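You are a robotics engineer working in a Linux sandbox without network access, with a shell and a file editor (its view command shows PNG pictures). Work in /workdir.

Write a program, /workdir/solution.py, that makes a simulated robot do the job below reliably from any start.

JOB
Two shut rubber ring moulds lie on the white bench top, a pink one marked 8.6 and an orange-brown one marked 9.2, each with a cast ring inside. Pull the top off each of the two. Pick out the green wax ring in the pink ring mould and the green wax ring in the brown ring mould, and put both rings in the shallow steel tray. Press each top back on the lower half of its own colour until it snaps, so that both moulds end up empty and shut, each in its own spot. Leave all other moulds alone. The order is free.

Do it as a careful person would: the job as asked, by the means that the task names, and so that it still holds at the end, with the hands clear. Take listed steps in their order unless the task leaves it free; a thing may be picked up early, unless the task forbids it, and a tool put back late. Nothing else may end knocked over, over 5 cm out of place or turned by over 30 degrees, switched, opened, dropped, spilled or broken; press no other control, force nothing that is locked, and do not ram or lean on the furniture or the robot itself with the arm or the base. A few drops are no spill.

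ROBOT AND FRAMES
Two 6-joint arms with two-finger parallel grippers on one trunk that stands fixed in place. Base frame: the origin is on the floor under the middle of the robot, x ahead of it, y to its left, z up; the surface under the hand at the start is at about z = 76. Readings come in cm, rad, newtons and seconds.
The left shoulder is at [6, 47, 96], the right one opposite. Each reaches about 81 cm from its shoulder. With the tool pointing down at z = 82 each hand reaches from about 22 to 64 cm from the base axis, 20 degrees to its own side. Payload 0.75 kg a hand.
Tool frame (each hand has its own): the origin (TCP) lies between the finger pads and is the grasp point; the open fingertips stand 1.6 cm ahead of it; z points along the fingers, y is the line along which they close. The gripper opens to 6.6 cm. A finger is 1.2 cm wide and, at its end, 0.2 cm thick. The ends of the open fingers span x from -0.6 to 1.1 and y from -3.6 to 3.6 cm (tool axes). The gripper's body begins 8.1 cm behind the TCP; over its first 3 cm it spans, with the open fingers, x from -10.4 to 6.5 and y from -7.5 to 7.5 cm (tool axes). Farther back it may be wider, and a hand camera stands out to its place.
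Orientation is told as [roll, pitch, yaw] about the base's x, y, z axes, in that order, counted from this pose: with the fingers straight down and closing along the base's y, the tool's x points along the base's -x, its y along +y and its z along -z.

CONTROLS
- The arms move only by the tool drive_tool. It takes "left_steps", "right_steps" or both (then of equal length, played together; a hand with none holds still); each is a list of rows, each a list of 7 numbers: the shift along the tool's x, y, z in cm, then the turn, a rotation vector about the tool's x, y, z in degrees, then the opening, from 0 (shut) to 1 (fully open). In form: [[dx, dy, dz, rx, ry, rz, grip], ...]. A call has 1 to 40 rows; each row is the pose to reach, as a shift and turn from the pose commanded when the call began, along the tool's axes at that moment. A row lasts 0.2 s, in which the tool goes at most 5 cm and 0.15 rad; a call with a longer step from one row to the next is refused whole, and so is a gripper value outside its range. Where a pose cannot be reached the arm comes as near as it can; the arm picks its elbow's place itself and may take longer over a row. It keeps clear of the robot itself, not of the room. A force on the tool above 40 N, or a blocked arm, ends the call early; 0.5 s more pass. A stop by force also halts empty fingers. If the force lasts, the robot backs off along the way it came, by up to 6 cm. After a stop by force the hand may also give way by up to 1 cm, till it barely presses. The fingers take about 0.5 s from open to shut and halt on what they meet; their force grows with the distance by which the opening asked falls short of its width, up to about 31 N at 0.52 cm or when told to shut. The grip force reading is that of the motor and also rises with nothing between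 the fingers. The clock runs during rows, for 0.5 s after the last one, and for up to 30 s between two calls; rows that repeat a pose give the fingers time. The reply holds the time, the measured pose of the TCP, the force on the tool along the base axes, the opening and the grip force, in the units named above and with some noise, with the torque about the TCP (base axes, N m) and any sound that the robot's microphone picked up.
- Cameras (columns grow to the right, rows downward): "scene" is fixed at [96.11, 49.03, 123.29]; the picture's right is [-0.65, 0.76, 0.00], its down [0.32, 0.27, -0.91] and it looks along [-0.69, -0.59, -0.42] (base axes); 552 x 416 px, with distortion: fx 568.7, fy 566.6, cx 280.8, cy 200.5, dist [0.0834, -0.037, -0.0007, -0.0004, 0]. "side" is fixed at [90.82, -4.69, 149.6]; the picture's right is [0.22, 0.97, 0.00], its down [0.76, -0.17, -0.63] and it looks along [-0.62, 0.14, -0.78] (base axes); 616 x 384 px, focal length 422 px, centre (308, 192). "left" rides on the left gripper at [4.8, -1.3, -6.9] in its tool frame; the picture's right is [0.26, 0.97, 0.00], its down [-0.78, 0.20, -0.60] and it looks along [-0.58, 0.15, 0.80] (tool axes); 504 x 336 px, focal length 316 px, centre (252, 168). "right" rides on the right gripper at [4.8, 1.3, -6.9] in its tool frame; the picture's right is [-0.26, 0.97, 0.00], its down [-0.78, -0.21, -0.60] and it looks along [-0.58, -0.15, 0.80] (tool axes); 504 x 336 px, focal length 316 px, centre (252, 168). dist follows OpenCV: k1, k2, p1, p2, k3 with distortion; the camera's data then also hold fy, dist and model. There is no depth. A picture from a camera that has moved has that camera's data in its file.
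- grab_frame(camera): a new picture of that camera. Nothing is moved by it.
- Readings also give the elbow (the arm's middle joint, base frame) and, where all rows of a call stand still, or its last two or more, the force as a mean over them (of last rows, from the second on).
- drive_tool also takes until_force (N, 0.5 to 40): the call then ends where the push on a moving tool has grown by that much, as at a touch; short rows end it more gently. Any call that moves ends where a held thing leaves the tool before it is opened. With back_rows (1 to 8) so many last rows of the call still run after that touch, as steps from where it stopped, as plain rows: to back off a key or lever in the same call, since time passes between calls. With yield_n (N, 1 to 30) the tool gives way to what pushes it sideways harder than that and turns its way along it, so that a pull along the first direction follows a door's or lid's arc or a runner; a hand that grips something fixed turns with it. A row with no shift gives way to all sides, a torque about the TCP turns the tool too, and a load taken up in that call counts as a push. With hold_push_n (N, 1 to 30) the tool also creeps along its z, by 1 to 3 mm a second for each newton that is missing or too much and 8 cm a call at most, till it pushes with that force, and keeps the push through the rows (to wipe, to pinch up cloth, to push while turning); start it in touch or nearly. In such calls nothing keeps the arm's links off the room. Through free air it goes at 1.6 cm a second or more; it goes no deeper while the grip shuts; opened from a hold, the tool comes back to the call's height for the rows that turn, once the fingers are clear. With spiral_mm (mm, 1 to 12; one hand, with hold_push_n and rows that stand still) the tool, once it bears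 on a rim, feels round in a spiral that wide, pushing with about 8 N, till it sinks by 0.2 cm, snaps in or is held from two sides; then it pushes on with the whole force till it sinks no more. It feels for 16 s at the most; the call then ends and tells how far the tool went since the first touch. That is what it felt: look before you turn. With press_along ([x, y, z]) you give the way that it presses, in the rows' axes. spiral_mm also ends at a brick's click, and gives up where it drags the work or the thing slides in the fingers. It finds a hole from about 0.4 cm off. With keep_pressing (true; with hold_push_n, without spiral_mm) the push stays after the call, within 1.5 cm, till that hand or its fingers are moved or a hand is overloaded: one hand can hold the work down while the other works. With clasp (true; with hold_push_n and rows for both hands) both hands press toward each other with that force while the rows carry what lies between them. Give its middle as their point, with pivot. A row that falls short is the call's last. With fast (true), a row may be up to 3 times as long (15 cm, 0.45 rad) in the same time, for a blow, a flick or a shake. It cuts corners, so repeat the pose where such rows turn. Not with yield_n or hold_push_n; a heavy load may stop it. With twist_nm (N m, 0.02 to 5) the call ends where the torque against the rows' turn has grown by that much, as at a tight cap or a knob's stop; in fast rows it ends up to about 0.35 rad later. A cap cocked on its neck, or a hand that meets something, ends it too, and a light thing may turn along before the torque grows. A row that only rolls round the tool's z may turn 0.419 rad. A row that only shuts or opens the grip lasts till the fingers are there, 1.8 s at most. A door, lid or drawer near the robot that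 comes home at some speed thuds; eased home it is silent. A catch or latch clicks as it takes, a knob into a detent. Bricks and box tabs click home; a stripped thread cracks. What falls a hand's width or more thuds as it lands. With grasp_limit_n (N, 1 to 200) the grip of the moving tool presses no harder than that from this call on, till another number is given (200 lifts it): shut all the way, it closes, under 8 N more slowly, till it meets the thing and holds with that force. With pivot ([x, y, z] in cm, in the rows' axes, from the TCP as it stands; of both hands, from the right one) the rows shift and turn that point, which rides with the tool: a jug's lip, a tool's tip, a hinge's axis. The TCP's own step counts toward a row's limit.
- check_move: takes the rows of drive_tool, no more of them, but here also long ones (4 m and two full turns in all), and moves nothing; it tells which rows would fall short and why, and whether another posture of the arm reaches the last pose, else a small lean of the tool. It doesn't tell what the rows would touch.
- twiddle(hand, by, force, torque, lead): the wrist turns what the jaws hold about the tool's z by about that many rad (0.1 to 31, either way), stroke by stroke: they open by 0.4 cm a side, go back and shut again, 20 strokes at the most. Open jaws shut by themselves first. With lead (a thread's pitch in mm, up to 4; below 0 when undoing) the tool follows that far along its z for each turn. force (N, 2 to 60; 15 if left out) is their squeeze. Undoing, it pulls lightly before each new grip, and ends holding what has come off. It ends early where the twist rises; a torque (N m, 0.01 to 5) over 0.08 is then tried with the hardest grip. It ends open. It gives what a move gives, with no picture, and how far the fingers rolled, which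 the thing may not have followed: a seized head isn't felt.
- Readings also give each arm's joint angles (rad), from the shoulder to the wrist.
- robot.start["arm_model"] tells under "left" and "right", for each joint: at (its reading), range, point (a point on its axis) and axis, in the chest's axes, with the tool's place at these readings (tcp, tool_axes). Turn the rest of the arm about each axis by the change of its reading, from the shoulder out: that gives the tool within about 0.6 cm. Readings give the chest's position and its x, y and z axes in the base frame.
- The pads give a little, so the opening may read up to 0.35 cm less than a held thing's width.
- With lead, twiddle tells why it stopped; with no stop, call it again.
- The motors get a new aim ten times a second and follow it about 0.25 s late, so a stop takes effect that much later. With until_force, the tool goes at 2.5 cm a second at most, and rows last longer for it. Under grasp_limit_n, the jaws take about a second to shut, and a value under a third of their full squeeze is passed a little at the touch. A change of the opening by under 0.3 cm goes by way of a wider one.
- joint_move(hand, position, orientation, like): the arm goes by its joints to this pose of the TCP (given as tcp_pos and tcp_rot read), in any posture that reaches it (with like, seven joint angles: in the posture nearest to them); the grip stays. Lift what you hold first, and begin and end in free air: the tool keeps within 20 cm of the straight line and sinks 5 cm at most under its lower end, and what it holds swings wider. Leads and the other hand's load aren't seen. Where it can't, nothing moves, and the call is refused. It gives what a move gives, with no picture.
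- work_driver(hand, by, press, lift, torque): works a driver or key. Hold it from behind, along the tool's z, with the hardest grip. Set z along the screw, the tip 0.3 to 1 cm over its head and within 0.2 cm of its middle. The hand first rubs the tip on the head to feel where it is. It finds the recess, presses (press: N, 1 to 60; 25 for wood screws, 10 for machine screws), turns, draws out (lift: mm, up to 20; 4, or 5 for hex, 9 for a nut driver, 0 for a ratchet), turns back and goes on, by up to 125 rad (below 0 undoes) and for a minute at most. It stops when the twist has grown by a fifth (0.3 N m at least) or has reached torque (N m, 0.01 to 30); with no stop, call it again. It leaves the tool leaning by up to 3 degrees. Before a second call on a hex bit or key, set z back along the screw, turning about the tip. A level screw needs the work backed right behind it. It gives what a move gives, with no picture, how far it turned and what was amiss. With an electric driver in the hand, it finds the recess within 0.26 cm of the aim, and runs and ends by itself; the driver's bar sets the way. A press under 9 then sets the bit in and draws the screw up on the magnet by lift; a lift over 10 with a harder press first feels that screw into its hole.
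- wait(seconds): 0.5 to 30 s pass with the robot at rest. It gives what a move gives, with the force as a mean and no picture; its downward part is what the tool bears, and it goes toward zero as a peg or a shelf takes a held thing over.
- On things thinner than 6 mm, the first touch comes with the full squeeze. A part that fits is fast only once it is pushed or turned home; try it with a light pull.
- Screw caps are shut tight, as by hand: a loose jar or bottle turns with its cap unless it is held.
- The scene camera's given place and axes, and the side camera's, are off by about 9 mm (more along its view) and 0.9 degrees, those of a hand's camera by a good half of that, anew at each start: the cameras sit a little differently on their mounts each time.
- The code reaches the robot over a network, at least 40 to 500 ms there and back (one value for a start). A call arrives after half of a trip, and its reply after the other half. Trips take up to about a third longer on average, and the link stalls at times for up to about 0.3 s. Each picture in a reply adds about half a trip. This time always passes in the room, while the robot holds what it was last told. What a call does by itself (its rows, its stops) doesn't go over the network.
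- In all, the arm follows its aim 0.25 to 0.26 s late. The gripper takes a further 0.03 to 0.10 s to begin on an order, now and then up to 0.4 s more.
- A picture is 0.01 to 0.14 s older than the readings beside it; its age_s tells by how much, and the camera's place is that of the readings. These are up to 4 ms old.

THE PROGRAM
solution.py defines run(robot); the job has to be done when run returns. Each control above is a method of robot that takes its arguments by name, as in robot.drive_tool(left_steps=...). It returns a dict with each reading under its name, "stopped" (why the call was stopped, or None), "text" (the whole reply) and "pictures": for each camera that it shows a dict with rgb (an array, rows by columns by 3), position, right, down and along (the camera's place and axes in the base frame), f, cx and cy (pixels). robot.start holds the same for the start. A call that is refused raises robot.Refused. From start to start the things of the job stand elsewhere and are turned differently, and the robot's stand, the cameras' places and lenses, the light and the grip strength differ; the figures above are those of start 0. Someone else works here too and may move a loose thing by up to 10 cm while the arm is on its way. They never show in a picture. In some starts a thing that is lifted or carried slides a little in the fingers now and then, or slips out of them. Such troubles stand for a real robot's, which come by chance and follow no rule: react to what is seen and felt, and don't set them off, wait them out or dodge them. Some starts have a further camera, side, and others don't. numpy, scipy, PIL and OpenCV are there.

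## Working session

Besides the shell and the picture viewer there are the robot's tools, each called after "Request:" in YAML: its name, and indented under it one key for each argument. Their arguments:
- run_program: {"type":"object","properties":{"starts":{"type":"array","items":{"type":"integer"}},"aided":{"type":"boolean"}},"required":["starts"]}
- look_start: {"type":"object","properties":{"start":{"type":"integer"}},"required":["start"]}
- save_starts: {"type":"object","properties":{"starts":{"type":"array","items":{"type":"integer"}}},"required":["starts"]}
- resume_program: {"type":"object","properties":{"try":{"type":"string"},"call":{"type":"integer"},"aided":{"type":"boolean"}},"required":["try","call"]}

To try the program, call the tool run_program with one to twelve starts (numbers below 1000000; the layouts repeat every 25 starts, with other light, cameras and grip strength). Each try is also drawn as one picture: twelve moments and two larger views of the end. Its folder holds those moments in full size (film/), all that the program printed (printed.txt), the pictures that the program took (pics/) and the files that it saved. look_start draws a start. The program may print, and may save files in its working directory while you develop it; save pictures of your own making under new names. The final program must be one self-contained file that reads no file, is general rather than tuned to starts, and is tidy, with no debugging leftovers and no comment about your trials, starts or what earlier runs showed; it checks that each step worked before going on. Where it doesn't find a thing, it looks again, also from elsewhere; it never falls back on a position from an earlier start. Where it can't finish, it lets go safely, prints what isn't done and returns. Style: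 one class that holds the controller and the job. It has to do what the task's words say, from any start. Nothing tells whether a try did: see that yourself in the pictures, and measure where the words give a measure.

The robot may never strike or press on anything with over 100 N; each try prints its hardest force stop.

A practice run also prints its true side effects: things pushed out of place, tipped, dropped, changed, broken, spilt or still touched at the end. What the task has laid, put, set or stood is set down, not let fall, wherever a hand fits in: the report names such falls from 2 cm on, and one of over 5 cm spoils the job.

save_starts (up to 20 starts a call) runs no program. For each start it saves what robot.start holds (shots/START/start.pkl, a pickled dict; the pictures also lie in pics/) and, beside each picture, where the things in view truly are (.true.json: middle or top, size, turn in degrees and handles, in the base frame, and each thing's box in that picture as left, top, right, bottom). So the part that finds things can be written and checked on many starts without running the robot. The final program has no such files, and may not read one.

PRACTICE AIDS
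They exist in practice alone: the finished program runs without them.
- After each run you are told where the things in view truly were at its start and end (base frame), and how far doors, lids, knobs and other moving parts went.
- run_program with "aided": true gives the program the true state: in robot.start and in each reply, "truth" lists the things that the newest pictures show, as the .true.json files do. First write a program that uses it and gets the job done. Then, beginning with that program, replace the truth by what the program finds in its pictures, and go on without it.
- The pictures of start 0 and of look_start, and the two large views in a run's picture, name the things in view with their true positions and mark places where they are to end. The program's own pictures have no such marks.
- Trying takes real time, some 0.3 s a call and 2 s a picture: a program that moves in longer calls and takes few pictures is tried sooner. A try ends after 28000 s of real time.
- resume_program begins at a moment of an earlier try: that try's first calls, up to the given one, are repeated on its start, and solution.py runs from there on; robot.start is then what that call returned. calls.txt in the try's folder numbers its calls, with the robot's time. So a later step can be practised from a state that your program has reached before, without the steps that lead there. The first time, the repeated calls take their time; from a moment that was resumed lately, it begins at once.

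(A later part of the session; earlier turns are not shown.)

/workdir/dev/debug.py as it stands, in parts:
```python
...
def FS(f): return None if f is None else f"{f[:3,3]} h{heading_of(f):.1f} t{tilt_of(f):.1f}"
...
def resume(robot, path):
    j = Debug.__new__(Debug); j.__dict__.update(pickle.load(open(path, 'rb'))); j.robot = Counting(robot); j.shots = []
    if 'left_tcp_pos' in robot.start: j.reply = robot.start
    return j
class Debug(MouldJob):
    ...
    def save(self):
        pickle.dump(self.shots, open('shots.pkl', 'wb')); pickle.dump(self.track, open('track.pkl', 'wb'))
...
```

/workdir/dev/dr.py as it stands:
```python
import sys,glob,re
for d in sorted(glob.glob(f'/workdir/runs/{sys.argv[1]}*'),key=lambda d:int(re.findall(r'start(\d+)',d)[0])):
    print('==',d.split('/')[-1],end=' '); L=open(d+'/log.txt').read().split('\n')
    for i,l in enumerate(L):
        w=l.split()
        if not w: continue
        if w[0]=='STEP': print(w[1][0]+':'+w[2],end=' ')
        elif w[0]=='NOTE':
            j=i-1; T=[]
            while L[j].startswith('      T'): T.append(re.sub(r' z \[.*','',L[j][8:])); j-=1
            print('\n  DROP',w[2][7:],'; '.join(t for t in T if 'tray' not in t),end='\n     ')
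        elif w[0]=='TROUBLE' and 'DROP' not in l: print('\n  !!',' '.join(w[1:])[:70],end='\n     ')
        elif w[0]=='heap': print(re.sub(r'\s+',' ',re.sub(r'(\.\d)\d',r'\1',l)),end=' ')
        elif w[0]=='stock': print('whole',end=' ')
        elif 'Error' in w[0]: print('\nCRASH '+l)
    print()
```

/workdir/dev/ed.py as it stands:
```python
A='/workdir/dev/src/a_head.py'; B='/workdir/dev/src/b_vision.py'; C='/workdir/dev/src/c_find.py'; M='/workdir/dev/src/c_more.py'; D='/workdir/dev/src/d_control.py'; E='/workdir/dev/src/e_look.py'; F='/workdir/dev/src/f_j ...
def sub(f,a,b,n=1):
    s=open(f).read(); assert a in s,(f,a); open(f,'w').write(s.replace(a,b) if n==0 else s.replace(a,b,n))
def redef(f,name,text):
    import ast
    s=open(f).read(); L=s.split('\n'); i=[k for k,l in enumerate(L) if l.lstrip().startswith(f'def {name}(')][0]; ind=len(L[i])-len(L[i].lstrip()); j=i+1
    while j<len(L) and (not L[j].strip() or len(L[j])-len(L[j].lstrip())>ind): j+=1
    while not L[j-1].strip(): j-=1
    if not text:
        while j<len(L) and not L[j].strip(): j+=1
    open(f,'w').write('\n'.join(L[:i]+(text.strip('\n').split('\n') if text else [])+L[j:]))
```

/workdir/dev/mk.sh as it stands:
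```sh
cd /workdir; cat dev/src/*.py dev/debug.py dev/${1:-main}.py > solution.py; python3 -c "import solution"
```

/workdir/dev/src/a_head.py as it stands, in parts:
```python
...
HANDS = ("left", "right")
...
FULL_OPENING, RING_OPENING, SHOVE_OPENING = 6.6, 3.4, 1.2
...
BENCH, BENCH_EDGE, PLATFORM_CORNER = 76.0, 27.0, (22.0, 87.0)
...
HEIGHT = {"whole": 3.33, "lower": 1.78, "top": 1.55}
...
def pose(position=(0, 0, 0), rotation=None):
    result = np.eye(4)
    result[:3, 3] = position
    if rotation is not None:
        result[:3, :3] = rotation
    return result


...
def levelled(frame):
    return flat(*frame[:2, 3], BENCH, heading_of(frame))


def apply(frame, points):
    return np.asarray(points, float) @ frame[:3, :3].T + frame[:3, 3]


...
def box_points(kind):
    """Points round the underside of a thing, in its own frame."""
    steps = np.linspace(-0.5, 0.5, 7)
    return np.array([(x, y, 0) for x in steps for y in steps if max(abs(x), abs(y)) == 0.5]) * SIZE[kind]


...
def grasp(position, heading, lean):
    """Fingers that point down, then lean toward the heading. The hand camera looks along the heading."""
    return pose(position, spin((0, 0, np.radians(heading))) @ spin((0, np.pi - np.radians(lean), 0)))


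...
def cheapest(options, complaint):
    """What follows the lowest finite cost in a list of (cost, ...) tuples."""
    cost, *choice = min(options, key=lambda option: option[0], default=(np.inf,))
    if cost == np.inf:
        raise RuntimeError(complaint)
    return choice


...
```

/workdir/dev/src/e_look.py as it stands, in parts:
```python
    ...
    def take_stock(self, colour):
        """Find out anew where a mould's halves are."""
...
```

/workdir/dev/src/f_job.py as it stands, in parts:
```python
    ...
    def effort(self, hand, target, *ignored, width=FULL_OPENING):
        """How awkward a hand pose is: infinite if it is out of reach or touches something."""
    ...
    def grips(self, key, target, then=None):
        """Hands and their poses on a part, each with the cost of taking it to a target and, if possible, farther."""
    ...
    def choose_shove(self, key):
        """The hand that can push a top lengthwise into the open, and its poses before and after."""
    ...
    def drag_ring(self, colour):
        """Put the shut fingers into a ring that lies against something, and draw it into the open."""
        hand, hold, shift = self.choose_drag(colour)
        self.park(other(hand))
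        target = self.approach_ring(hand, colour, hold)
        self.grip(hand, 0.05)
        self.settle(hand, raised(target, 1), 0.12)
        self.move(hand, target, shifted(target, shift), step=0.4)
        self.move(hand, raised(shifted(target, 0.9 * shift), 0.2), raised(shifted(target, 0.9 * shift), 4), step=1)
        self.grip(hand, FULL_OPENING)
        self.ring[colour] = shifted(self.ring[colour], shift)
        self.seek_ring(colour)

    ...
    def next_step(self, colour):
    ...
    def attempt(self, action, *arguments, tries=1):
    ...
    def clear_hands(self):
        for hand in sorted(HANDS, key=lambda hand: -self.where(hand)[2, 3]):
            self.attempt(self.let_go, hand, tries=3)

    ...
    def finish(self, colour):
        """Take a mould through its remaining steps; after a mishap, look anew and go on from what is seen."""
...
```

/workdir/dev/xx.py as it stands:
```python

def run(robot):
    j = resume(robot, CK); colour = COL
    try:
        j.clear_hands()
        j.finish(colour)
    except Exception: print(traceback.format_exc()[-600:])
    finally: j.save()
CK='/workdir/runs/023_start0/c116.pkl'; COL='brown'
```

Request:
resume_program:
  try: "023_start0"
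  call: 116
  aided: true

```text
start 0: the program ran to its end; ended at 237 s after 46 calls; force stops 0; side effects: none; picture: runs/024_start0/film.png
truly, at the start (base frame, cm): ring mould middle [40.0, 14.0, 77.0], turned -90.0 degrees; steel ring tray top [56.7, -0.2, 76.3], turned 174.0 degrees; ring mould middle [40.0, 0.0, 77.0], turned 0.0 degrees; mould top middle [40.0, 0.0, 78.5], turned 0.0 degrees; mould top middle [40.0, 14.0, 78.5], turned -90.0 degrees; bench scale tare button middle [53.4, -22.5, 77.9], slid to -0.0 (shut 0.0, open 0.2); talc tin lid middle [54.5, 20.0, 77.8], turned -90.0 degrees; steel ring tray middle [56.7, -0.2, 76.8], turned 174.0 degrees; talc tin middle [54.5, 20.0, 77.1], turned -90.0 degrees; bench scale middle [62.0, -17.0, 76.9], turned -90.0 degrees; rubber stamp middle [54.0, -34.0, 79.6], turned -84.0 degrees; wax offcut middle [65.2, 9.7, 76.4], turned -50.0 degrees; wax offcut middle [68.1, 22.9, 76.7], turned -80.0 degrees
truly, at the end (base frame, cm): ring mould middle [40.0, 14.0, 77.0], turned -90.0 degrees; steel ring tray top [56.7, -0.2, 76.3], turned 174.0 degrees; ring mould middle [39.8, 0.0, 77.0], turned 0.0 degrees; wax ring middle [53.3, -0.4, 76.7], turned 45.0 degrees; mould top middle [39.8, 0.0, 78.5], turned 0.0 degrees; mould top middle [40.0, 14.0, 78.5], turned -90.0 degrees; steel ring tray middle [56.7, -0.2, 76.8], turned 174.0 degrees; talc tin lid middle [54.5, 20.0, 77.8], turned -90.0 degrees; rubber stamp middle [54.0, -34.0, 79.6], turned -84.0 degrees; talc tin middle [54.5, 20.0, 77.1], turned -90.0 degrees; bench scale tare button middle [53.4, -22.5, 77.9], slid to -0.0 (shut 0.0, open 0.2); wax offcut middle [65.2, 9.7, 76.4], turned -50.0 degrees; bench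 scale middle [62.0, -17.0, 76.9], turned -90.0 degrees; ink pad middle [57.0, -48.0, 76.8], turned -90.0 degrees; ring size mandrel middle [72.0, 2.0, 83.7], turned -90.0 degrees; wax offcut middle [70.2, 18.9, 76.7], turned -120.0 degrees
truly, parts that move: bench scale tare button slides from 0 (shut) to 2 (open) mm: -0 at the start, -0 to -0 on the way, -0 at the end
```

```bash
cd /workdir; cut -c1-200 runs/024_start0/log.txt | head -40
sed -i "s#^CK=.*#CK='/workdir/runs/023_start14/c102.pkl'; COL='brown'#" dev/xx.py; sh dev/mk.sh xx
```

```text
185.4 clear_hands/let_go/park/travel left [33.99 34.   92.  ] [-30.   0.] err [-0.08 -0.1  -0.03] 0.3 F[6.0, -4.6, -2.6] o 6.6  
STEP brown unpile
CHECKPOINT c3 186.3 call 3
190.8 finish/unpile/relocate/travel left [36.75  1.5  83.12] [-91. -11.] err [-0.16  0.1  -0.04] 0.3 F[0.5, -2.8, 4.4] o 6.6  
191.8 finish/unpile/relocate/clamp/settle left [35.93  1.48 79.43] [-91. -11.] err [-0.17  0.06  0.02] 0.4 F[1.3, -2.9, 4.4] o 6.6  
192.8 finish/unpile/relocate/clamp/settle left [36.75  1.5  78.12] [-91. -11.] err [-0.   -0.08 -0.06] 0.5 F[-7.0, 16.4, 4.6] o 6.6  
194.0 grip left (0,) -> 4.89 gf 31.0 at [36.73  1.4  78.05] 
      T ring mould [39.7, 0.1, 77.0] yaw 0.0 tilt 0 z [76.0, 78.0]
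195.0 finish/unpile/relocate/set_down/carry left [36.73  1.4  79.05] [-91. -11.] err [-0.12  0.12 -0.29] 0.6 F[-0.7, -0.7, -8.0] o 4.89  
      T mould top [35.9, 1.8, 78.7] yaw -2.0 tilt 32 z [76.7, 80.7]
196.7 finish/unpile/relocate/set_down/carry left [32.07  2.04 79.05] [-91. -10.] err [-0.03 -0.04 -0.11] 0.1 F[-11.1, 21.3, 0.2] o 4.89  
      T mould top [31.3, 2.4, 78.9] yaw -1.0 tilt 1 z [78.0, 79.7]
198.0 finish/unpile/relocate/set_down left [32.07  2.04 76.57] [-91. -10.] err [-0.    0.11  0.31] 0.3 F[1.2, -3.8, 12.3] o 4.89  
      T mould top [31.4, 2.5, 76.8] yaw -1.0 tilt 1 z [76.0, 77.6]
199.2 stay left 0 at [32.07  2.16 76.87] F[2.9, -7.1, -0.8] 
200.4 grip left (6.6,) -> 6.58 gf 0.1 at [32.07  2.16 76.88] 
      T mould top [31.4, 2.5, 76.8] yaw -1.0 tilt 0 z [76.0, 77.5]
201.6 finish/unpile/relocate/set_down/release left [32.07  2.16 80.88] [-91. -10.] err [ 0.06 -0.01 -0.18] 0.3 F[-0.5, 0.0, -8.3] o 6.58  
STEP brown shut
CHECKPOINT c13 201.6 call 13
209.0 finish/shut/approach/travel left [40.33  0.04 85.02] [ 91. -26.] err [-0.03  0.08  0.25] 0.3 F[14.6, -16.1, -4.0] o 6.58  
   picture 0 left
   sight brown lower [40.44  0.2  76.02] h90.3 t0.0
211.2 finish/shut/approach/travel left [32.07  2.05 83.18] [ 89. -26.] err [ 0.17 -0.05  0.25] 0.2 F[10.3, -14.3, -4.1] o 6.58  
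   picture 1 left
   sight brown top [32.06  2.38 75.99] h89.2 t0.0
212.3 finish/shut/clamp/settle left [32.06  2.58 78.21] [ 89. -26.] err [0.01 0.13 0.21] 0.2 F[1.3, -2.4, 5.7] o 6.58  
213.3 finish/shut/clamp/settle left [32.06  2.58 76.71] [ 89. -26.] err [-0.04  0.17 -0.04] 0.4 F[-7.1, 10.0, 6.0] o 6.58  
214.4 grip left (0,) -> 4.92 gf 31.2 at [32.04  2.72 76.7 ] 
      T mould top [31.4, 2.5, 76.8] yaw -1.0 tilt 0 z [76.1, 77.6]
216.0 finish/shut/carry left [32.04  2.72 79.62] [ 89. -26.] err [ 0.08 -0.15  0.08] 0.4 F[-1.3, -0.4, -10.0] o 4.92  
      T mould top [31.4, 2.3, 79.9] yaw -1.0 tilt 0 z [79.1, 80.6]
217.2 finish/shut/carry left [37.43  1.38 79.62] [ 90. -26.] err [-0.06 -0.07 -0.03] 0.2 F[-10.6, 12.0, 2.0] o 4.92  
      T mould top [36.7, 0.9, 79.8] yaw 0.0 tilt 0 z [79.0, 80.6]
   picture 2 left
   lower in view 6992 0.8729977116704806
218.7 finish/shut left [40.44  0.4  79.52] [ 90. -26.] err [ 0.03 -0.02 -0.03] 0.2 F[-12.5, 13.2, 2.2] o 4.92  
      T mould top [39.8, -0.1, 79.7] yaw 0.0 tilt 0 z [78.9, 80.5]
   picture 3 left
   inhand [40.47  0.18 78.77] h90.1 t0.1 [40.46 -0.08 78.78] h90.3 t1.0 0.9732142857142857
```

Request:
resume_program:
  try: "023_start14"
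  call: 102
  aided: true

```text
start 14: the program ran to its end; ended at 375 s after 91 calls; force stops 0; side effects: none; picture: runs/025_start14/film.png
truly, at the start (base frame, cm): ring mould middle [45.0, 9.0, 77.0], turned -90.0 degrees; steel ring tray top [55.8, -0.8, 76.3], turned 90.0 degrees; ring mould middle [45.0, -5.0, 77.0], turned 0.0 degrees; wax ring middle [45.0, -3.9, 77.6], turned 0.0 degrees; mould top middle [45.0, 9.0, 78.5], turned -90.0 degrees; talc tin lid middle [59.5, 15.0, 77.8], turned -90.0 degrees; mould top middle [45.0, -5.0, 78.5], turned 0.0 degrees; talc tin middle [59.5, 15.0, 77.1], turned -90.0 degrees; emergency stop middle [55.5, 41.3, 105.7], slid to 0.0 (shut 0.0, open 0.7); steel ring tray middle [55.8, -0.8, 76.8], turned 90.0 degrees; wax offcut middle [70.2, 4.7, 76.4], turned -50.0 degrees; scrap wax tub middle [75.0, 16.0, 78.7], turned -95.0 degrees
truly, at the end (base frame, cm): ring mould middle [45.0, 9.0, 77.0], turned -90.0 degrees; steel ring tray top [55.8, -0.9, 76.3], turned 90.0 degrees; ring mould middle [45.1, -4.9, 77.0], turned 0.0 degrees; wax ring middle [55.7, -3.1, 76.7], turned -8.0 degrees; mould top middle [45.1, -4.9, 78.5], turned 0.0 degrees; steel ring tray middle [55.8, -0.9, 76.8], turned 90.0 degrees; mould top middle [45.0, 9.0, 78.5], turned -90.0 degrees; emergency stop middle [55.5, 41.3, 105.7], slid to 0.0 (shut 0.0, open 0.7); talc tin lid middle [59.5, 15.0, 77.8], turned -90.0 degrees; bench scale tare button middle [58.4, -27.5, 77.9], slid to -0.0 (shut 0.0, open 0.2); talc tin middle [59.5, 15.0, 77.1], turned -90.0 degrees; bench scale middle [67.0, -22.0, 76.9], turned -90.0 degrees; wax offcut middle [70.2, 4.7, 76.4], turned -50.0 degrees; ring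 size mandrel middle [77.0, -3.0, 83.7], turned -90.0 degrees; talc pouch middle [37.4, 65.4, 77.8]; wax offcut middle [75.2, 13.9, 76.7], turned -120.0 degrees
truly, parts that move: emergency stop slides from 0 (shut) to 7 (open) mm: 0 at the start, 0 to 0 on the way, 0 at the end; bench scale tare button slides from 0 (shut) to 2 (open) mm: -0 at the start, -0 to -0 on the way, -0 at the end; top unit drawer slides from 0 (shut) to 370 (open) mm: -0 at the start, -0 to -0 on the way, -0 at the end
the right arm was stopped: stopped in row 6 (right hand): the held thing left the tool; the commanded pose is now the measured one
```

```bash
cd /workdir; cut -c1-200 runs/025_start14/log.txt | head -70
```

```text
216.8 clear_hands/let_go/park/travel right [ 33.99 -34.    92.  ] [30.  0.] err [-0.11 -0.08  0.05] 0.2 F[12.9, 7.0, -0.8] o 6.6  
STEP brown move_ring
CHECKPOINT c3 218.1 call 3
222.1 finish/move_ring/drag_ring/approach_ring/travel right [45.49 -6.29 80.96] [20. 15.] err [-0.05 -0.05 -0.25] 0.3 F[-12.6, -15.8, 1.1] o 6.6  
   picture 0 right
   ring [49.08 -5.22 76.  ] h80.0 t0.0 0
   sight brown lower None
224.4 grip right (0.05,) -> 0.01 gf 23.3 at [45.4  -6.29 80.72] 
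225.7 finish/move_ring/drag_ring/settle right [49.1  -5.12 77.1 ] [20. 15.] err [-0.15 -0.09 -0.07] 0.1 F[-15.7, -15.0, 2.1] o 0.01  
226.8 finish/move_ring/drag_ring/settle right [49.1  -5.12 77.1 ] [20. 15.] err [-0.01 -0.04 -0.1 ] 0.2 F[-15.9, -16.9, 2.4] o 0.01  
229.7 finish/move_ring/drag_ring right [47.33 -3.35 76.1 ] [20. 15.] err [ 0.35 -0.3   0.03] 0.5 F[-10.9, -18.4, 4.4] o 0.01  
      T wax ring [47.5, -3.2, 76.4] yaw -7.0 tilt 12 z [75.5, 77.4]
231.7 finish/move_ring/drag_ring right [47.51 -3.53 80.1 ] [20. 15.] err [0.01 0.17 0.2 ] 0.2 F[-1.4, -0.7, -7.8] o 0.01  
      T wax ring [47.2, -3.1, 76.4] yaw -5.0 tilt 4 z [75.7, 77.1]
233.2 grip right (6.6,) -> 6.6 gf 0.1 at [47.57 -3.4  80.47] 
235.9 finish/move_ring/drag_ring/seek_ring/look_at/travel right [44.4  -6.52 85.  ] [47. -5.] err [ 0.03  0.07 -0.12] 0.3 F[-22.0, -22.5, -2.4] o 6.6  
   picture 1 right
   ring [47.53 -4.05 76.  ] h88.0 t0.0 0
   sight brown lower None
STEP brown move_ring
CHECKPOINT c13 235.9 call 13
240.7 finish/move_ring/seek_tray/look_at/park/travel right [ 33.99 -34.    92.  ] [30.  0.] err [ 0.05 -0.07  0.05] 0.3 F[11.9, 6.9, -0.3] o 6.6  
244.0 finish/move_ring/seek_tray/look_at/travel left [53.4  21.93 99.14] [-84.  15.] err [-0.16  0.01 -0.26] 0.6 F[-24.1, 10.0, -8.5] o 6.55  
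   picture 2 left
tray [55.8  -1.23 76.  ] h92.0 t0.0 0.86087835
248.8 finish/move_ring/approach_ring/travel right [44.69 -6.7  80.86] [43. 15.] err [-0.11  0.14 -0.09] 0.1 F[-10.6, -13.0, 2.0] o 6.6  
   picture 3 right
   ring [47.57 -4.12 76.  ] h88.0 t0.0 0
   sight brown lower None
251.3 grip right (3.4,) -> 3.38 gf 0.2 at [44.52 -6.49 80.78] 
252.6 finish/move_ring/settle right [47.57 -4.12 77.  ] [43. 15.] err [-0.14 -0.12 -0.07] 0.3 F[-14.9, -15.5, 3.1] o 3.38  
253.7 finish/move_ring/settle right [47.57 -4.12 77.  ] [43. 15.] err [-0.04  0.01 -0.03] 0.2 F[-15.4, -16.4, 2.9] o 3.38  
255.4 finish/move_ring right [47.57 -4.12 75.9 ] [43. 15.] err [-0.09 -0.08  0.21] 0.1 F[-0.3, 1.9, 11.7] o 3.38  
256.5 finish/move_ring right [47.57 -4.12 75.7 ] [43. 15.] err [-0.08 -0.08  0.41] 0.4 F[-17.9, -18.1, 13.8] o 3.38  
258.0 grip right (0,) -> 2.42 gf 12.7 at [47.73 -4.39 76.13] 
      T wax ring [47.4, -3.3, 76.4] yaw -6.0 tilt 9 z [75.6, 77.3]
259.5 finish/move_ring right [47.73 -4.39 76.93] [43. 15.] err [-0.09 -0.03 -0.09] 0.3 F[-0.7, -0.3, -8.0] o 2.42  
      T wax ring [47.4, -3.4, 77.1] yaw -7.0 tilt 9 z [76.3, 78.0]
261.5 finish/move_ring/carry right [47.64 -4.42 79.28] [43. 15.] err [0.06 0.04 0.18] 0.1 F[2.1, 1.6, -9.0] o 2.42  
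      T wax ring [47.4, -3.3, 79.8] yaw -7.0 tilt 9 z [78.9, 80.6]
263.6 finish/move_ring/carry right [55.91 -4.23 79.28] [41. 30.] err [ 0.02 -0.08 -0.15] 0.4 F[-15.4, -12.7, 4.9] o 2.42  
      T wax ring [55.6, -3.2, 79.5] yaw -11.0 tilt 18 z [78.4, 80.6]
265.4 finish/move_ring/seek_tray/look_at/travel left [53.4  21.93 99.14] [-84.  15.] err [0.02 0.13 0.05] 0.3 F[18.4, -7.7, 2.2] o 6.55  
      T wax ring [55.7, -3.2, 79.5] yaw -11.0 tilt 19 z [78.4, 80.7]
   picture 4 left
tray [56.   -1.23 76.  ] h90.0 t0.0 0.5876575
267.7 finish/move_ring right [55.91 -4.23 77.58] [41. 30.] err [-0.15 -0.08 -0.44] 0.8 F[-3.4, -3.6, 3.9] o 2.42  
      T wax ring [55.4, -3.2, 77.5] yaw -11.0 tilt 18 z [76.4, 78.6]
269.2 finish/move_ring right [55.91 -4.23 76.83] [41. 30.] err [-0.07  0.02 -0.09] 0.3 F[0.8, 3.1, 4.9] o 2.42  
      T wax ring [55.5, -3.1, 77.1] yaw -10.0 tilt 15 z [76.1, 78.1]
270.8 stay right 0 at [55.87 -4.18 76.68] F[7.2, 6.1, -2.1] 
      T wax ring [55.6, -3.1, 77.0] yaw -9.0 tilt 11 z [76.1, 77.8]
272.8 grip right (3.4,) -> 3.4 gf 0.2 at [55.82 -4.21 76.68] 
      T wax ring [55.7, -3.1, 76.7] yaw -8.0 tilt 4 z [76.0, 77.4]
      T steel ring tray [55.9, -0.9, 76.8] yaw 90.0 tilt 0 z [76.0, 77.6]
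274.3 finish/move_ring/release right [55.82 -4.21 80.68] [41. 30.] err [0.08 0.09 0.5 ] 0.0 F[-0.7, -0.6, -8.2] o 3.4  
      T steel ring tray [55.8, -0.9, 76.8] yaw 90.0 tilt 0 z [76.0, 77.6]
275.8 grip right (6.6,) -> 6.61 gf 0.0 at [55.87 -4.09 81.32] 
279.0 finish/move_ring/park/travel left [34.01 34.   92.  ] [-30.   0.] err [ 0.19 -0.07  0.12] 0.3 F[13.1, -7.3, 0.4] o 6.55  
281.3 finish/move_ring/seek_ring/look_at/travel right [50.48 -8.8  83.01] [41. 15.] err [0.07 0.02 0.12] 0.2 F[17.2, 15.5, -4.2] o 6.61  
   picture 5 right
   ring [56.   -4.08 76.3 ] h80.0 t0.0 0
   sight brown lower None
STEP brown shut
CHECKPOINT c38 281.3 call 38
286.9 finish/shut/approach/travel right [41.57 -4.78 84.95] [-62. -26.] err [-0.08 -0.08  0.05] 0.2 F[17.1, 15.6, -3.9] o 6.61  
   picture 6 right
   sight brown lower [41.65 -5.05 75.99] h118.1 t0.0
289.8 finish/shut/approach/travel right [ 35.63 -11.04  83.28] [-60. -26.] err [-0.03 -0.2   0.13] 0.1 F[12.6, 10.6, -5.3] o 6.61  
   picture 7 right
```

```bash
cd /workdir; sed -i 's/self.grip(hand, 0.05)/self.grip(hand, 0)/' dev/src/f_job.py
cat > dev/xx.py <<'E'

def run(robot):
    j = resume(robot, CK); colour = COL
    try:
        j.clear_hands()
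        j.attempt(j.shove, (colour, 'top'))
        print({k: FS(f) for k, f in j.place.items()}, j.next_step(colour).__name__)
        j.finish(colour)
    except Exception: print(traceback.format_exc()[-600:])
    finally: j.save()
CK='/workdir/runs/023_start0/c116.pkl'; COL='brown'
E
sh dev/mk.sh xx; grep -B1 CHECKPOINT runs/023_start0/log.txt | grep -A1 'pink unpile'; grep -B1 CHECKPOINT runs/023_start1/log.txt | grep -A1 'unpile'
```

```text
STEP pink unpile
CHECKPOINT c504 848.0 call 504
STEP brown unpile
CHECKPOINT c130 227.4 call 130
--
STEP brown unpile
CHECKPOINT c164 286.5 call 164
```

Request:
resume_program:
  try: "023_start0"
  call: 116
  aided: true

```text
start 0: the program ran to its end; ended at 239 s after 48 calls; force stops 0; side effects: none; picture: runs/026_start0/film.png
truly, at the start (base frame, cm): ring mould middle [40.0, 14.0, 77.0], turned -90.0 degrees; steel ring tray top [56.7, -0.2, 76.3], turned 174.0 degrees; ring mould middle [40.0, 0.0, 77.0], turned 0.0 degrees; mould top middle [40.0, 0.0, 78.5], turned 0.0 degrees; mould top middle [40.0, 14.0, 78.5], turned -90.0 degrees; bench scale tare button middle [53.4, -22.5, 77.9], slid to -0.0 (shut 0.0, open 0.2); talc tin lid middle [54.5, 20.0, 77.8], turned -90.0 degrees; steel ring tray middle [56.7, -0.2, 76.8], turned 174.0 degrees; talc tin middle [54.5, 20.0, 77.1], turned -90.0 degrees; bench scale middle [62.0, -17.0, 76.9], turned -90.0 degrees; rubber stamp middle [54.0, -34.0, 79.6], turned -84.0 degrees; wax offcut middle [65.2, 9.7, 76.4], turned -50.0 degrees; wax offcut middle [68.1, 22.9, 76.7], turned -80.0 degrees
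truly, at the end (base frame, cm): ring mould middle [40.0, 14.0, 77.0], turned -90.0 degrees; steel ring tray top [56.7, -0.2, 76.3], turned 174.0 degrees; ring mould middle [40.0, 0.0, 77.0], turned -1.0 degrees; wax ring middle [53.3, -0.4, 76.7], turned 45.0 degrees; mould top middle [40.0, 0.0, 78.5], turned 0.0 degrees; mould top middle [40.0, 14.0, 78.5], turned -90.0 degrees; steel ring tray middle [56.7, -0.2, 76.8], turned 174.0 degrees; rubber stamp middle [54.0, -34.0, 79.6], turned -84.0 degrees; talc tin lid middle [54.5, 20.0, 77.8], turned -90.0 degrees; talc tin middle [54.5, 20.0, 77.1], turned -90.0 degrees; bench scale tare button middle [53.4, -22.5, 77.9], slid to -0.0 (shut 0.0, open 0.2); wax offcut middle [65.2, 9.7, 76.4], turned -50.0 degrees; bench scale middle [62.0, -17.0, 76.9], turned -90.0 degrees; ink pad middle [57.0, -48.0, 76.8], turned -90.0 degrees; ring size mandrel middle [72.0, 2.0, 83.7], turned -90.0 degrees; wax offcut middle [70.2, 18.9, 76.7], turned -120.0 degrees
truly, parts that move: bench scale tare button slides from 0 (shut) to 2 (open) mm: -0 at the start, -0 to -0 on the way, -0 at the end
no hand can get at the brown top
{('steel', 'tray'): '[57.58 -0.69 76.  ] h174.0 t0.0', ('pink', 'whole'): '[40.6  14.05 76.  ] h0.1 t0.0', ('brown', 'lower'): '[40.33  0.24 76.07] h91.3 t0.0', ('brown', 'top'): '[37.13  1.7  77.51] h89.5 t32.0'} unpile
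```

```bash
cd /workdir; cut -c1-200 runs/026_start0/log.txt | head -30
```

```text
185.4 clear_hands/let_go/park/travel left [33.99 34.   92.  ] [-30.   0.] err [-0.09 -0.2  -0.08] 0.4 F[12.1, -7.5, 0.1] o 6.6  
TROUBLE shove no hand can get at the brown top
STEP brown unpile
CHECKPOINT c3 186.3 call 3
190.8 finish/unpile/relocate/travel left [36.75  1.5  83.12] [-91. -11.] err [-0.12  0.11  0.02] 0.3 F[1.2, -4.2, 5.1] o 6.6  
191.8 finish/unpile/relocate/clamp/settle left [35.93  1.48 79.43] [-91. -11.] err [-0.13  0.09  0.01] 0.4 F[1.9, -3.1, 5.1] o 6.6  
192.8 finish/unpile/relocate/clamp/settle left [36.75  1.5  78.12] [-91. -11.] err [-0.01 -0.09 -0.07] 0.5 F[-6.6, 17.2, 4.3] o 6.6  
194.0 grip left (0,) -> 4.89 gf 30.7 at [36.73  1.38 78.07] 
      T ring mould [39.7, 0.1, 77.0] yaw 0.0 tilt 0 z [76.0, 78.0]
195.0 finish/unpile/relocate/set_down/carry left [36.73  1.38 79.07] [-91. -11.] err [-0.09  0.02 -0.15] 0.4 F[4.0, -9.2, -8.7] o 4.89  
      T mould top [35.9, 1.6, 78.9] yaw -1.0 tilt 32 z [76.9, 80.9]
196.5 finish/unpile/relocate/set_down/carry left [32.07  2.04 79.07] [-91. -10.] err [ 0.06  0.05 -0.12] 0.3 F[-10.2, 19.5, 2.3] o 4.89  
      T mould top [31.4, 2.4, 78.9] yaw -1.0 tilt 1 z [78.0, 79.7]
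197.9 finish/unpile/relocate/set_down left [32.07  2.04 76.57] [-91. -10.] err [0.   0.09 0.32] 0.1 F[5.6, -12.6, 12.0] o 4.89  
      T mould top [31.4, 2.4, 76.8] yaw -1.0 tilt 1 z [76.0, 77.6]
199.1 stay left 0 at [32.07  2.13 76.88] F[4.6, -12.4, -1.2] 
200.3 grip left (6.6,) -> 6.6 gf 0.1 at [32.02  2.27 76.64] 
      T mould top [31.4, 2.4, 76.8] yaw -1.0 tilt 0 z [76.0, 77.5]
201.5 finish/unpile/relocate/set_down/release left [32.02  2.27 80.64] [-91. -10.] err [ 0.08  0.   -0.15] 0.1 F[-1.3, 0.7, -7.4] o 6.6  
STEP brown shut
CHECKPOINT c13 201.5 call 13
208.9 finish/shut/approach/travel left [40.33  0.04 85.02] [ 91. -26.] err [-0.02  0.13  0.28] 0.4 F[15.7, -15.7, -3.5] o 6.6  
   picture 0 left
   sight brown lower [40.45  0.21 76.02] h90.4 t0.0
211.0 finish/shut/approach/travel left [32.07  2.05 83.18] [ 89. -26.] err [ 0.14 -0.06  0.24] 0.2 F[10.6, -13.5, -4.6] o 6.6  
   picture 1 left
   sight brown top [32.04  2.31 75.99] h89.1 t0.0
212.2 finish/shut/clamp/settle left [32.04  2.51 78.21] [ 89. -26.] err [0.05 0.18 0.19] 0.3 F[1.1, -2.8, 5.2] o 6.6  
213.1 finish/shut/clamp/settle left [32.04  2.51 76.71] [ 89. -26.] err [ 0.11  0.21 -0.02] 0.5 F[-5.7, 8.4, 6.0] o 6.6  
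213.9 finish/shut/clamp/settle left [32.04  2.51 76.71] [ 89. -26.] err [ 0.08 -0.    0.05] 0.2 F[-4.7, 4.9, -1.3] o 6.6  
```

```bash
cd /workdir; python3 dev/dr.py 022 | cut -c1-220 | awk '!s[$0]++' | head -70
```

```text
== 022_start0 b:split b:move_ring 
  DROP move_ring/carry wax ring [39.7, 1.3, 77.6] yaw 1.0 tilt 4; wax ring [39.6, 1.3, 78.3] yaw 0.0 tilt 4; ring mould [39.7, 0.2, 77.0] yaw 0.0 tilt 0
     heap [40.3 0.2 75.9] h90.5 t0.1 [32.5 2.5 76.3] h90.5 t1.8 [0.9 0.4 1.4 ] 537 664 b:move_ring 
  DROP move_ring/carry wax ring [52.6, -3.5, 77.4] yaw -157.0 tilt 16; wax ring [39.7, 1.1, 80.7] yaw 0.0 tilt 4
     heap [40.1 0.2 76.0] h90.5 t0.1 [32.5 2.4 76.3] h90.3 t2.1 [0.8 0.4 1.4] 538 544 b:shut p:split p:split p:move_ring p:shut 
  DROP shut/press/set_down/carry mould top [39.5, 14.5, 78.5] yaw -78.0 tilt 0; ring mould [39.5, 14.5, 77.0] yaw -77.0 tilt 0; mould top [37.8, 15.6, 79.5] yaw -44.0 tilt 1
     whole p:secure whole whole 
== 022_start1 b:split b:move_ring b:shut p:split p:split p:move_ring p:shut whole whole 
== 022_start6 b:split 
  DROP split/set_down/carry mould top [35.6, -2.8, 77.7] yaw -2.0 tilt 24; mould top [40.0, -2.5, 79.9] yaw 0.0 tilt 2
     heap [39.8 -5.0 76.0] h90.2 t0.0 [35.7 -2.7 77.0] h88.7 t19.0 [0.9 0.6 1.5] 153 244 b:unpile b:move_ring 
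  DROP move_ring/carry wax ring [42.2, -4.2, 78.2] yaw -4.0 tilt 4; wax ring [40.1, -4.1, 79.3] yaw -1.0 tilt 3
     heap [39.9 -5.1 75.9] h88.5 t0.0 [31.8 -2.9 76.2] h87.3 t1.3 [1.0 0.4 1.2] 413 498 b:move_ring b:shut p:split p:split p:move_ring p:shut 
  DROP shut/press mould top [40.0, 9.0, 78.5] yaw -46.0 tilt 0; ring mould [40.0, 9.0, 77.0] yaw -46.0 tilt 0; mould top [40.0, 8.9, 78.5] yaw -46.0 tilt 0; ring mould [40.0, 8.9, 77.0] yaw -46.0 tilt 0
== 022_start7 b:split b:move_ring b:shut p:split p:split p:move_ring p:shut 
  DROP shut mould top [38.2, 16.0, 78.4] yaw -46.0 tilt 47
     heap [39.9 13.7 76.0] h45.3 t0.0 [38.4 16.1 77.6] h44.8 t2.2 [1.0 0.8 1.2 ] 142 176 heap [39.9 13.7 76.0] h45.5 t0.0 [38.3 16.7 77.3] h52.1 t37.1 [1.2 0.5 0.8] 224 253 heap [39.9 13.7 76.0] h45.5 t0.0 [38.1 16.1 77.
  !! take_stock the halves of the pink mould are not to be seen
     whole heap [39.9 13.7 76.0] h45.4 t0.0 [38.3 16.1 77.6] h44.4 t6.3 [0.9 0.8 1.1] 141 180 heap [39.9 13.7 76.1 ] h45.4 t0.0 [38.3 16.7 77.5] h52.2 t36.6 [1.2 0.5 0.8] 221 246 heap [39.9 13.7 76.0] h45.5 t0.0 [38.1 15
  !! inspect the halves of the pink mould are not to be seen
     p:shut 
  !! shut the pink mould's lower part is not seen where it was
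     heap [39.9 13.7 76.0] h45.3 t0.0 [38.3 16.1 77.8 ] h44.4 t6.9 [0.9 0.8 1.1] 140 176 heap [39.9 13.7 76.0] h45.5 t0.0 [38.3 16.7 77.3] h52.3 t37.2 [1.2 0.5 0.8] 222 250 heap [39.9 13.7 76.0] h45.5 t0.0 [38.0 15.9 77.
     
== 022_start9 b:split 
  DROP split mould top [39.8, -5.0, 78.9] yaw 0.0 tilt 3; ring mould [39.8, -5.1, 77.0] yaw 0.0 tilt 1; mould top [39.8, -5.0, 78.8] yaw 0.0 tilt 3; ring mould [39.8, -5.1, 77.1] yaw 0.0 tilt 1
     whole b:split b:move_ring b:shut p:split p:split p:move_ring p:shut 
  DROP shut/carry mould top [38.3, 11.9, 78.1] yaw -44.0 tilt 36; mould top [35.9, 16.3, 79.4] yaw -46.0 tilt 0
     heap [40.2 9.1 76.1 ] h45.6 t0.0 [38.4 11.7 77.7] h44.8 t14.0 [0.9 0.5 1.3] 235 279 p:unpile 
  !! unpile the left hand has missed the mould
     heap [40.2 9.0 76.0] h45.6 t0.0 [38.2 11.9 77.7] h44.7 t14.4 [0.9 0.5 1.3] 247 289 p:unpile 
     heap [40.2 9.0 76.0] h46.2 t0.0 [37.6 13.3 77.1] h39.2 t18.3 [0.9 0.0 1.6 ] 145 148 p:unpile p:shut whole whole 
== 022_start13 b:split 
  DROP split mould top [39.9, -0.1, 78.6] yaw 0.0 tilt 2; ring mould [39.9, -0.2, 77.0] yaw 0.0 tilt 0; mould top [39.9, -0.2, 78.5] yaw 0.0 tilt 0; ring mould [39.9, -0.2, 77.0] yaw 0.0 tilt 0
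     whole b:split b:move_ring b:shut 
  DROP shut/press mould top [39.7, 0.2, 78.5] yaw 0.0 tilt 0; ring mould [39.7, 0.2, 77.0] yaw 1.0 tilt 0; mould top [39.7, 0.0, 78.6] yaw 0.0 tilt 1; ring mould [39.8, 0.0, 77.0] yaw 1.0 tilt 0
     whole b:secure b:secure p:split 
  DROP split/relocate/set_down/carry mould top [39.9, 14.1, 78.5] yaw -90.0 tilt 0; ring mould [39.9, 14.1, 77.0] yaw -90.0 tilt 0; mould top [40.0, 13.9, 78.5] yaw -90.0 tilt 0; ring mould [40.0, 13.9, 77.0] yaw -90.0 t
     whole p:split p:split p:move_ring p:shut whole whole 
== 022_start14 b:split b:split b:move_ring b:shut 
  DROP shut/carry mould top [35.9, -10.7, 76.8] yaw 31.0 tilt 0; mould top [35.7, -10.6, 76.8] yaw 30.0 tilt 0
     heap [41.8 -4.7 76.1 ] h119.3 t0.0 [ 36.2 -10.7 76.2] h121.5 t5.0 [1.0 0.4 1.3] 452 466 b:shut p:split p:split p:move_ring p:shut 
  DROP shut/carry mould top [37.9, 16.2, 76.8] yaw -44.0 tilt 0; mould top [37.9, 16.3, 76.8] yaw -45.0 tilt 0
     heap [42.5 8.4 76.0] h45.0 t0.0 [38.2 15.8 76.1] h45.5 t2.5 [ 0.9 -0.0 1.4] 439 448 p:shut 
  DROP shut mould top [42.2, 8.7, 78.7] yaw -44.0 tilt 0
== 022_start102 b:split b:move_ring 
  DROP move_ring/carry wax ring [53.7, 3.0, 76.7] yaw -42.0 tilt 4; wax ring [39.7, 0.7, 79.7] yaw 0.0 tilt 6
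     heap [39.2 -0.5 76.0] h89.9 t0.1 [31.3 1.9 76.2] h88.8 t1.7 [0.9 0.4 1.5] 522 524 b:shut p:split p:split p:move_ring p:shut 
  DROP shut/press mould top [39.6, 13.8, 78.5] yaw -45.0 tilt 0; ring mould [39.6, 13.8, 77.0] yaw -45.0 tilt 0; mould top [39.8, 13.7, 78.5] yaw -45.0 tilt 1; ring mould [39.8, 13.7, 77.0] yaw -45.0 tilt 0
```

```bash
cd /workdir; grep -n -B1 -E 'CHECKPOINT|NOTE drop' runs/022_start7/log.txt | cut -c1-200 | tail -8; grep -n -A8 'NOTE drop' runs/022_start7/log.txt | cut -c1-200; awk '$2>300 && $2<345' runs/022_start7/calls.txt | head -50; ls runs | tail -5
```

```text
329-STEP pink shut
330:CHECKPOINT c176 261.4 call 176
--
347-      T mould top [38.2, 16.0, 78.4] yaw -46.0 tilt 47 z [76.0, 80.7]
348:NOTE drop finish/shut 1 4 [38.64 15.72 79.42]
--
418-STEP pink shut
419:CHECKPOINT c247 392.8 call 247
348:NOTE drop finish/shut 1 4 [38.64 15.72 79.42]
349-278.4 finish/shut left [39.75 13.56 79.48] [-135.  -26.] err [-1.11  2.16 -0.07] 0.3 F[1.8, -2.8, 0.1] o 6.34  
350-TROUBLE shut DROP
351-280.5 finish/clear_hands/let_go left [37.41 14.47 83.02] [-135.  -26.] err [-0.01  0.04 -0.09] 0.2 F[1.3, -0.3, -9.8] o 6.34  
352-281.7 grip left (6.6,) -> 6.6 gf 0.0 at [37.31 14.49 82.92] 
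353-286.2 finish/clear_hands/let_go/park/travel left [34.01 34.   92.  ] [-30.   0.] err [-0.03  0.11 -0.08] 0.1 F[12.3, -7.2, -0.5] o 6.6  
354-289.4 finish/take_stock/look_at/travel left [33.25 20.22 97.29] [-45.  -5.] err [-0.2   0.18 -0.  ] 0.3 F[-10.6, 9.0, -4.1] o 6.6  
355-   picture 36 left
356-292.0 finish/take_stock/look_at/travel left [38.55 19.39 86.5 ] [-84.  -5.] err [0.05 0.01 0.15] 0.3 F[-10.6, 8.7, 1.8] o 6.6  
200 301.0 s drive_tool
201 301.1 s grab_frame
202 303.5 s drive_tool
203 303.6 s grab_frame
204 307.3 s drive_tool
205 307.4 s grab_frame
206 314.9 s drive_tool
207 316.1 s drive_tool
208 316.2 s grab_frame
209 318.6 s drive_tool
210 318.8 s grab_frame
211 322.4 s drive_tool
212 322.5 s grab_frame
213 328.2 s drive_tool
214 328.3 s grab_frame
215 330.4 s drive_tool
216 334.0 s drive_tool
217 334.1 s grab_frame
218 338.1 s drive_tool
219 341.4 s drive_tool
220 341.5 s grab_frame
221 344.0 s drive_tool
222 344.1 s grab_frame
023_start7
023_start9
024_start0
025_start14
026_start0
```

```bash
cd /workdir/dev; cat > /tmp/e2.py <<'E'
from ed import *
redef(F, 'choose_shove', '''    def choose_shove(self, key):
        """The hand that can push a top lengthwise into the open, and its poses before and after."""
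        middle, options = levelled(self.place[key] @ pose((0, 0, HEIGHT["top"] / 2))), []
        for hand, way, end, lean, y in itertools.product(HANDS, (-1, 1), (0, 180), (0, -20, 20), (0, -0.7, 0.7)):
            first, last = (middle @ grasp((way * x, y, 0.5), end, lean) for x in (-5.5, 2.8))
            room = self.room(apply(middle @ pose((7 * way, 0, 0)), box_points("top")), key, (key[0], "lower"))
            cost = self.effort(hand, first, width=SHOVE_OPENING) + self.effort(hand, last, key, width=SHOVE_OPENING)
            if last[0, 3] > BENCH_EDGE + 6:
                options.append((cost + abs(lean) / 4 + 3 * abs(y) + 10 * max(0, 2 - room), hand, first, last))
        return cheapest(options, f"no hand can get at the {key[0]} top")
''')
E
PYTHONPATH=. python3 /tmp/e2.py; cd ..
cat > dev/xx.py <<'E'

def run(robot):
    j = resume(robot, CK); colour = COL; j.picks = {}
    try:
        j.clear_hands(); j.take_stock(colour)
        print({k: FS(f) for k, f in j.place.items()}, j.next_step(colour).__name__, min(o[0] for o in j.grips((colour,'top'), levelled(j.place[colour,'top']))))
        j.attempt(j.shove, (colour, 'top'))
        print({k: FS(f) for k, f in j.place.items()}, j.next_step(colour).__name__)
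        j.finish(colour)
    except Exception: print(traceback.format_exc()[-600:])
    finally: j.save()
CK='/workdir/runs/022_start7/c247.pkl'; COL='pink'
E
sh dev/mk.sh xx
```

```text
(no output)
```

Request:
resume_program:
  try: "022_start7"
  call: 247
  aided: true

```text
start 7: the program ran to its end; ended at 456 s after 48 calls; force stops 0; side effects: none; picture: runs/027_start7/film.png
truly, at the start (base frame, cm): ring mould middle [40.0, 14.0, 77.0], turned -90.0 degrees; wax ring middle [41.1, 14.0, 77.6], turned -90.0 degrees; steel ring tray top [52.7, 2.9, 76.3], turned 68.0 degrees; ring mould middle [40.0, 0.0, 77.0], turned 0.0 degrees; mould top middle [40.0, 14.0, 78.5], turned -90.0 degrees; talc tin lid middle [54.5, 20.0, 77.8], turned -90.0 degrees; mould top middle [40.0, 0.0, 78.5], turned 0.0 degrees; talc tin middle [54.5, 20.0, 77.1], turned -90.0 degrees; steel ring tray middle [52.7, 2.9, 76.8], turned 68.0 degrees; bench scale tare button middle [53.4, -22.5, 77.9], slid to -0.0 (shut 0.0, open 0.2); wax offcut middle [65.2, 9.7, 76.4], turned -50.0 degrees; wax offcut middle [68.1, 22.9, 76.7], turned -80.0 degrees; scrap wax tub middle [70.0, 21.0, 78.7], turned -95.0 degrees; wax offcut middle [70.2, 18.9, 76.7], turned -120.0 degrees; bench scale middle [62.0, -17.0, 76.9], turned -90.0 degrees; rubber stamp middle [54.0, -34.0, 79.6], turned -84.0 degrees
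truly, at the end (base frame, cm): ring mould middle [40.0, 14.0, 77.0], turned -90.0 degrees; wax ring middle [52.9, -0.9, 76.7], turned -135.0 degrees; steel ring tray top [52.7, 2.9, 76.3], turned 68.0 degrees; ring mould middle [40.0, -0.2, 77.0], turned 1.0 degrees; wax ring middle [52.8, 6.1, 76.7], turned 80.0 degrees; mould top middle [40.0, 14.0, 78.5], turned -90.0 degrees; mould top middle [40.0, -0.2, 78.5], turned 0.0 degrees; talc tin lid middle [54.5, 20.0, 77.8], turned -90.0 degrees; talc tin middle [54.5, 20.0, 77.1], turned -90.0 degrees; steel ring tray middle [52.7, 2.9, 76.8], turned 68.0 degrees; rubber stamp middle [54.0, -34.0, 79.6], turned -84.0 degrees; wax offcut middle [65.2, 9.7, 76.4], turned -50.0 degrees; bench scale tare button middle [53.4, -22.5, 77.9], slid to -0.0 (shut 0.0, open 0.2); wax offcut middle [68.1, 22.9, 76.7], turned -80.0 degrees; ink pad middle [57.0, -48.0, 76.8], turned -90.0 degrees; wax offcut middle [70.2, 18.9, 76.7], turned -120.0 degrees
truly, parts that move: bench scale tare button slides from 0 (shut) to 2 (open) mm: -0 at the start, -0 to -0 on the way, -0 at the end
{('steel', 'tray'): '[53.25  3.38 76.  ] h70.0 t0.0', ('brown', 'whole'): '[40.21  0.22 76.03] h90.4 t0.1', ('pink', 'lower'): '[39.96 13.79 76.06] h45.3 t0.0', ('pink', 'top'): '[38.7  15.85 78.  ] h44.4 t48.2'} unpile inf
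no hand can get at the pink top
{('steel', 'tray'): '[53.25  3.38 76.  ] h70.0 t0.0', ('brown', 'whole'): '[40.21  0.22 76.03] h90.4 t0.1', ('pink', 'lower'): '[39.96 13.79 76.06] h45.3 t0.0', ('pink', 'top'): '[38.7  15.85 78.  ] h44.4 t48.2'} unpile
```

```bash
cd /workdir; cut -c1-200 runs/027_start7/log.txt | head -40
```

```text
395.0 clear_hands/let_go/park/travel left [34.01 34.   92.  ] [-30.   0.] err [-0.14  0.1  -0.02] 0.2 F[1.1, -0.5, 6.3] o 6.6  
399.1 take_stock/look_at/travel left [33.25 20.22 97.29] [-45.  -5.] err [ 0.04  0.05 -0.25] 0.3 F[-9.2, 10.2, -3.9] o 6.6  
   picture 0 left
401.7 take_stock/look_at/travel left [38.55 19.35 86.5 ] [-84.  -5.] err [ 0.1  -0.    0.13] 0.2 F[-10.9, 9.3, 1.9] o 6.6  
   picture 1 left
405.5 take_stock/look_at/travel left [34.77 15.44 86.5 ] [-4. -5.] err [-0.03  0.07 -0.05] 0.2 F[13.4, -13.2, -2.2] o 6.6  
   picture 2 left
heap [39.96 13.79 76.06] h45.3 t0.0 [38.7  15.85 78.  ] h44.4 t48.2 [0.99 0.04 1.55] 145 145
TROUBLE shove no hand can get at the pink top
STEP pink unpile
CHECKPOINT c9 405.5 call 9
414.0 finish/unpile/relocate/travel left [38.46 16.37 83.48] [ 44. -26.] err [-0.05  0.15  0.07] 0.4 F[-0.5, -2.2, 7.1] o 6.6  
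415.0 finish/unpile/relocate/clamp/settle left [37.65 17.19 79.51] [ 44. -26.] err [-0.07  0.06  0.23] 0.3 F[2.0, -3.3, 5.2] o 6.6  
416.0 finish/unpile/relocate/clamp/settle left [38.46 16.37 78.48] [ 44. -26.] err [ 0.1  -0.03  0.26] 0.2 F[-11.8, 10.0, 12.8] o 6.59  
417.8 grip left (0,) -> 4.91 gf 30.8 at [38.56 16.32 78.66] 
      T ring mould [40.0, 13.3, 77.0] yaw -46.0 tilt 0 z [76.0, 78.0]
      T mould top [38.4, 15.7, 78.6] yaw -46.0 tilt 46 z [76.2, 80.9]
419.0 finish/unpile/relocate/set_down/carry left [38.56 16.32 79.86] [ 44. -26.] err [-0.05  0.02 -0.05] 0.3 F[8.4, -5.3, -12.0] o 4.91  
      T mould top [38.4, 15.7, 79.7] yaw -46.0 tilt 46 z [77.4, 82.1]
421.3 finish/unpile/relocate/set_down/carry left [35.82 21.27 79.86] [ 44. -26.] err [0.16 0.03 0.08] 0.4 F[-12.5, 6.3, 2.2] o 4.91  
      T mould top [35.8, 20.8, 79.8] yaw -46.0 tilt 2 z [78.9, 80.7]
423.1 finish/unpile/relocate/set_down left [35.82 21.27 76.57] [ 44. -26.] err [-0.02  0.01  0.42] 0.4 F[-3.5, 3.7, 12.1] o 4.91  
      T mould top [35.6, 20.8, 76.9] yaw -46.0 tilt 2 z [76.0, 77.7]
424.3 stay left 0 at [35.79 21.31 77.01] F[-7.2, 1.7, -1.4] 
      T mould top [35.6, 20.9, 76.9] yaw -46.0 tilt 2 z [76.0, 77.8]
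425.5 grip left (6.6,) -> 6.62 gf 0.1 at [35.8  21.32 77.02] 
      T mould top [35.6, 20.9, 76.8] yaw -46.0 tilt 0 z [76.0, 77.5]
426.8 finish/unpile/relocate/set_down/release left [35.8  21.32 81.02] [ 44. -26.] err [ 0.12 -0.04 -0.16] 0.2 F[-0.6, 0.2, -9.0] o 6.62  
STEP pink shut
CHECKPOINT c19 426.8 call 19
428.8 finish/shut/approach/travel left [39.82 13.65 85.02] [ 45. -26.] err [-0.04  0.13  0.09] 0.4 F[-14.7, 9.8, 0.1] o 6.62  
   picture 3 left
   sight pink lower [40.13 13.6  76.  ] h44.2 t0.0
431.0 finish/shut/approach/travel left [35.54 20.99 83.18] [ 44. -26.] err [-0.03 -0.14 -0.14] 0.2 F[13.8, -8.6, -4.6] o 6.62  
   picture 4 left
   sight pink top [35.61 21.21 75.99] h45.3 t0.1
432.2 finish/shut/clamp/settle left [35.75 21.35 78.22] [ 45. -26.] err [ 0.08 -0.06  0.04] 0.3 F[1.6, -2.2, 6.4] o 6.62  
433.2 finish/shut/clamp/settle left [35.75 21.35 76.72] [ 45. -26.] err [-0.03  0.14 -0.06] 0.3 F[-7.7, 3.0, 5.3] o 6.62  
434.4 grip left (0,) -> 4.96 gf 31.3 at [35.76 21.52 76.69] 
      T mould top [35.5, 21.0, 76.8] yaw -46.0 tilt 0 z [76.0, 77.6]
```

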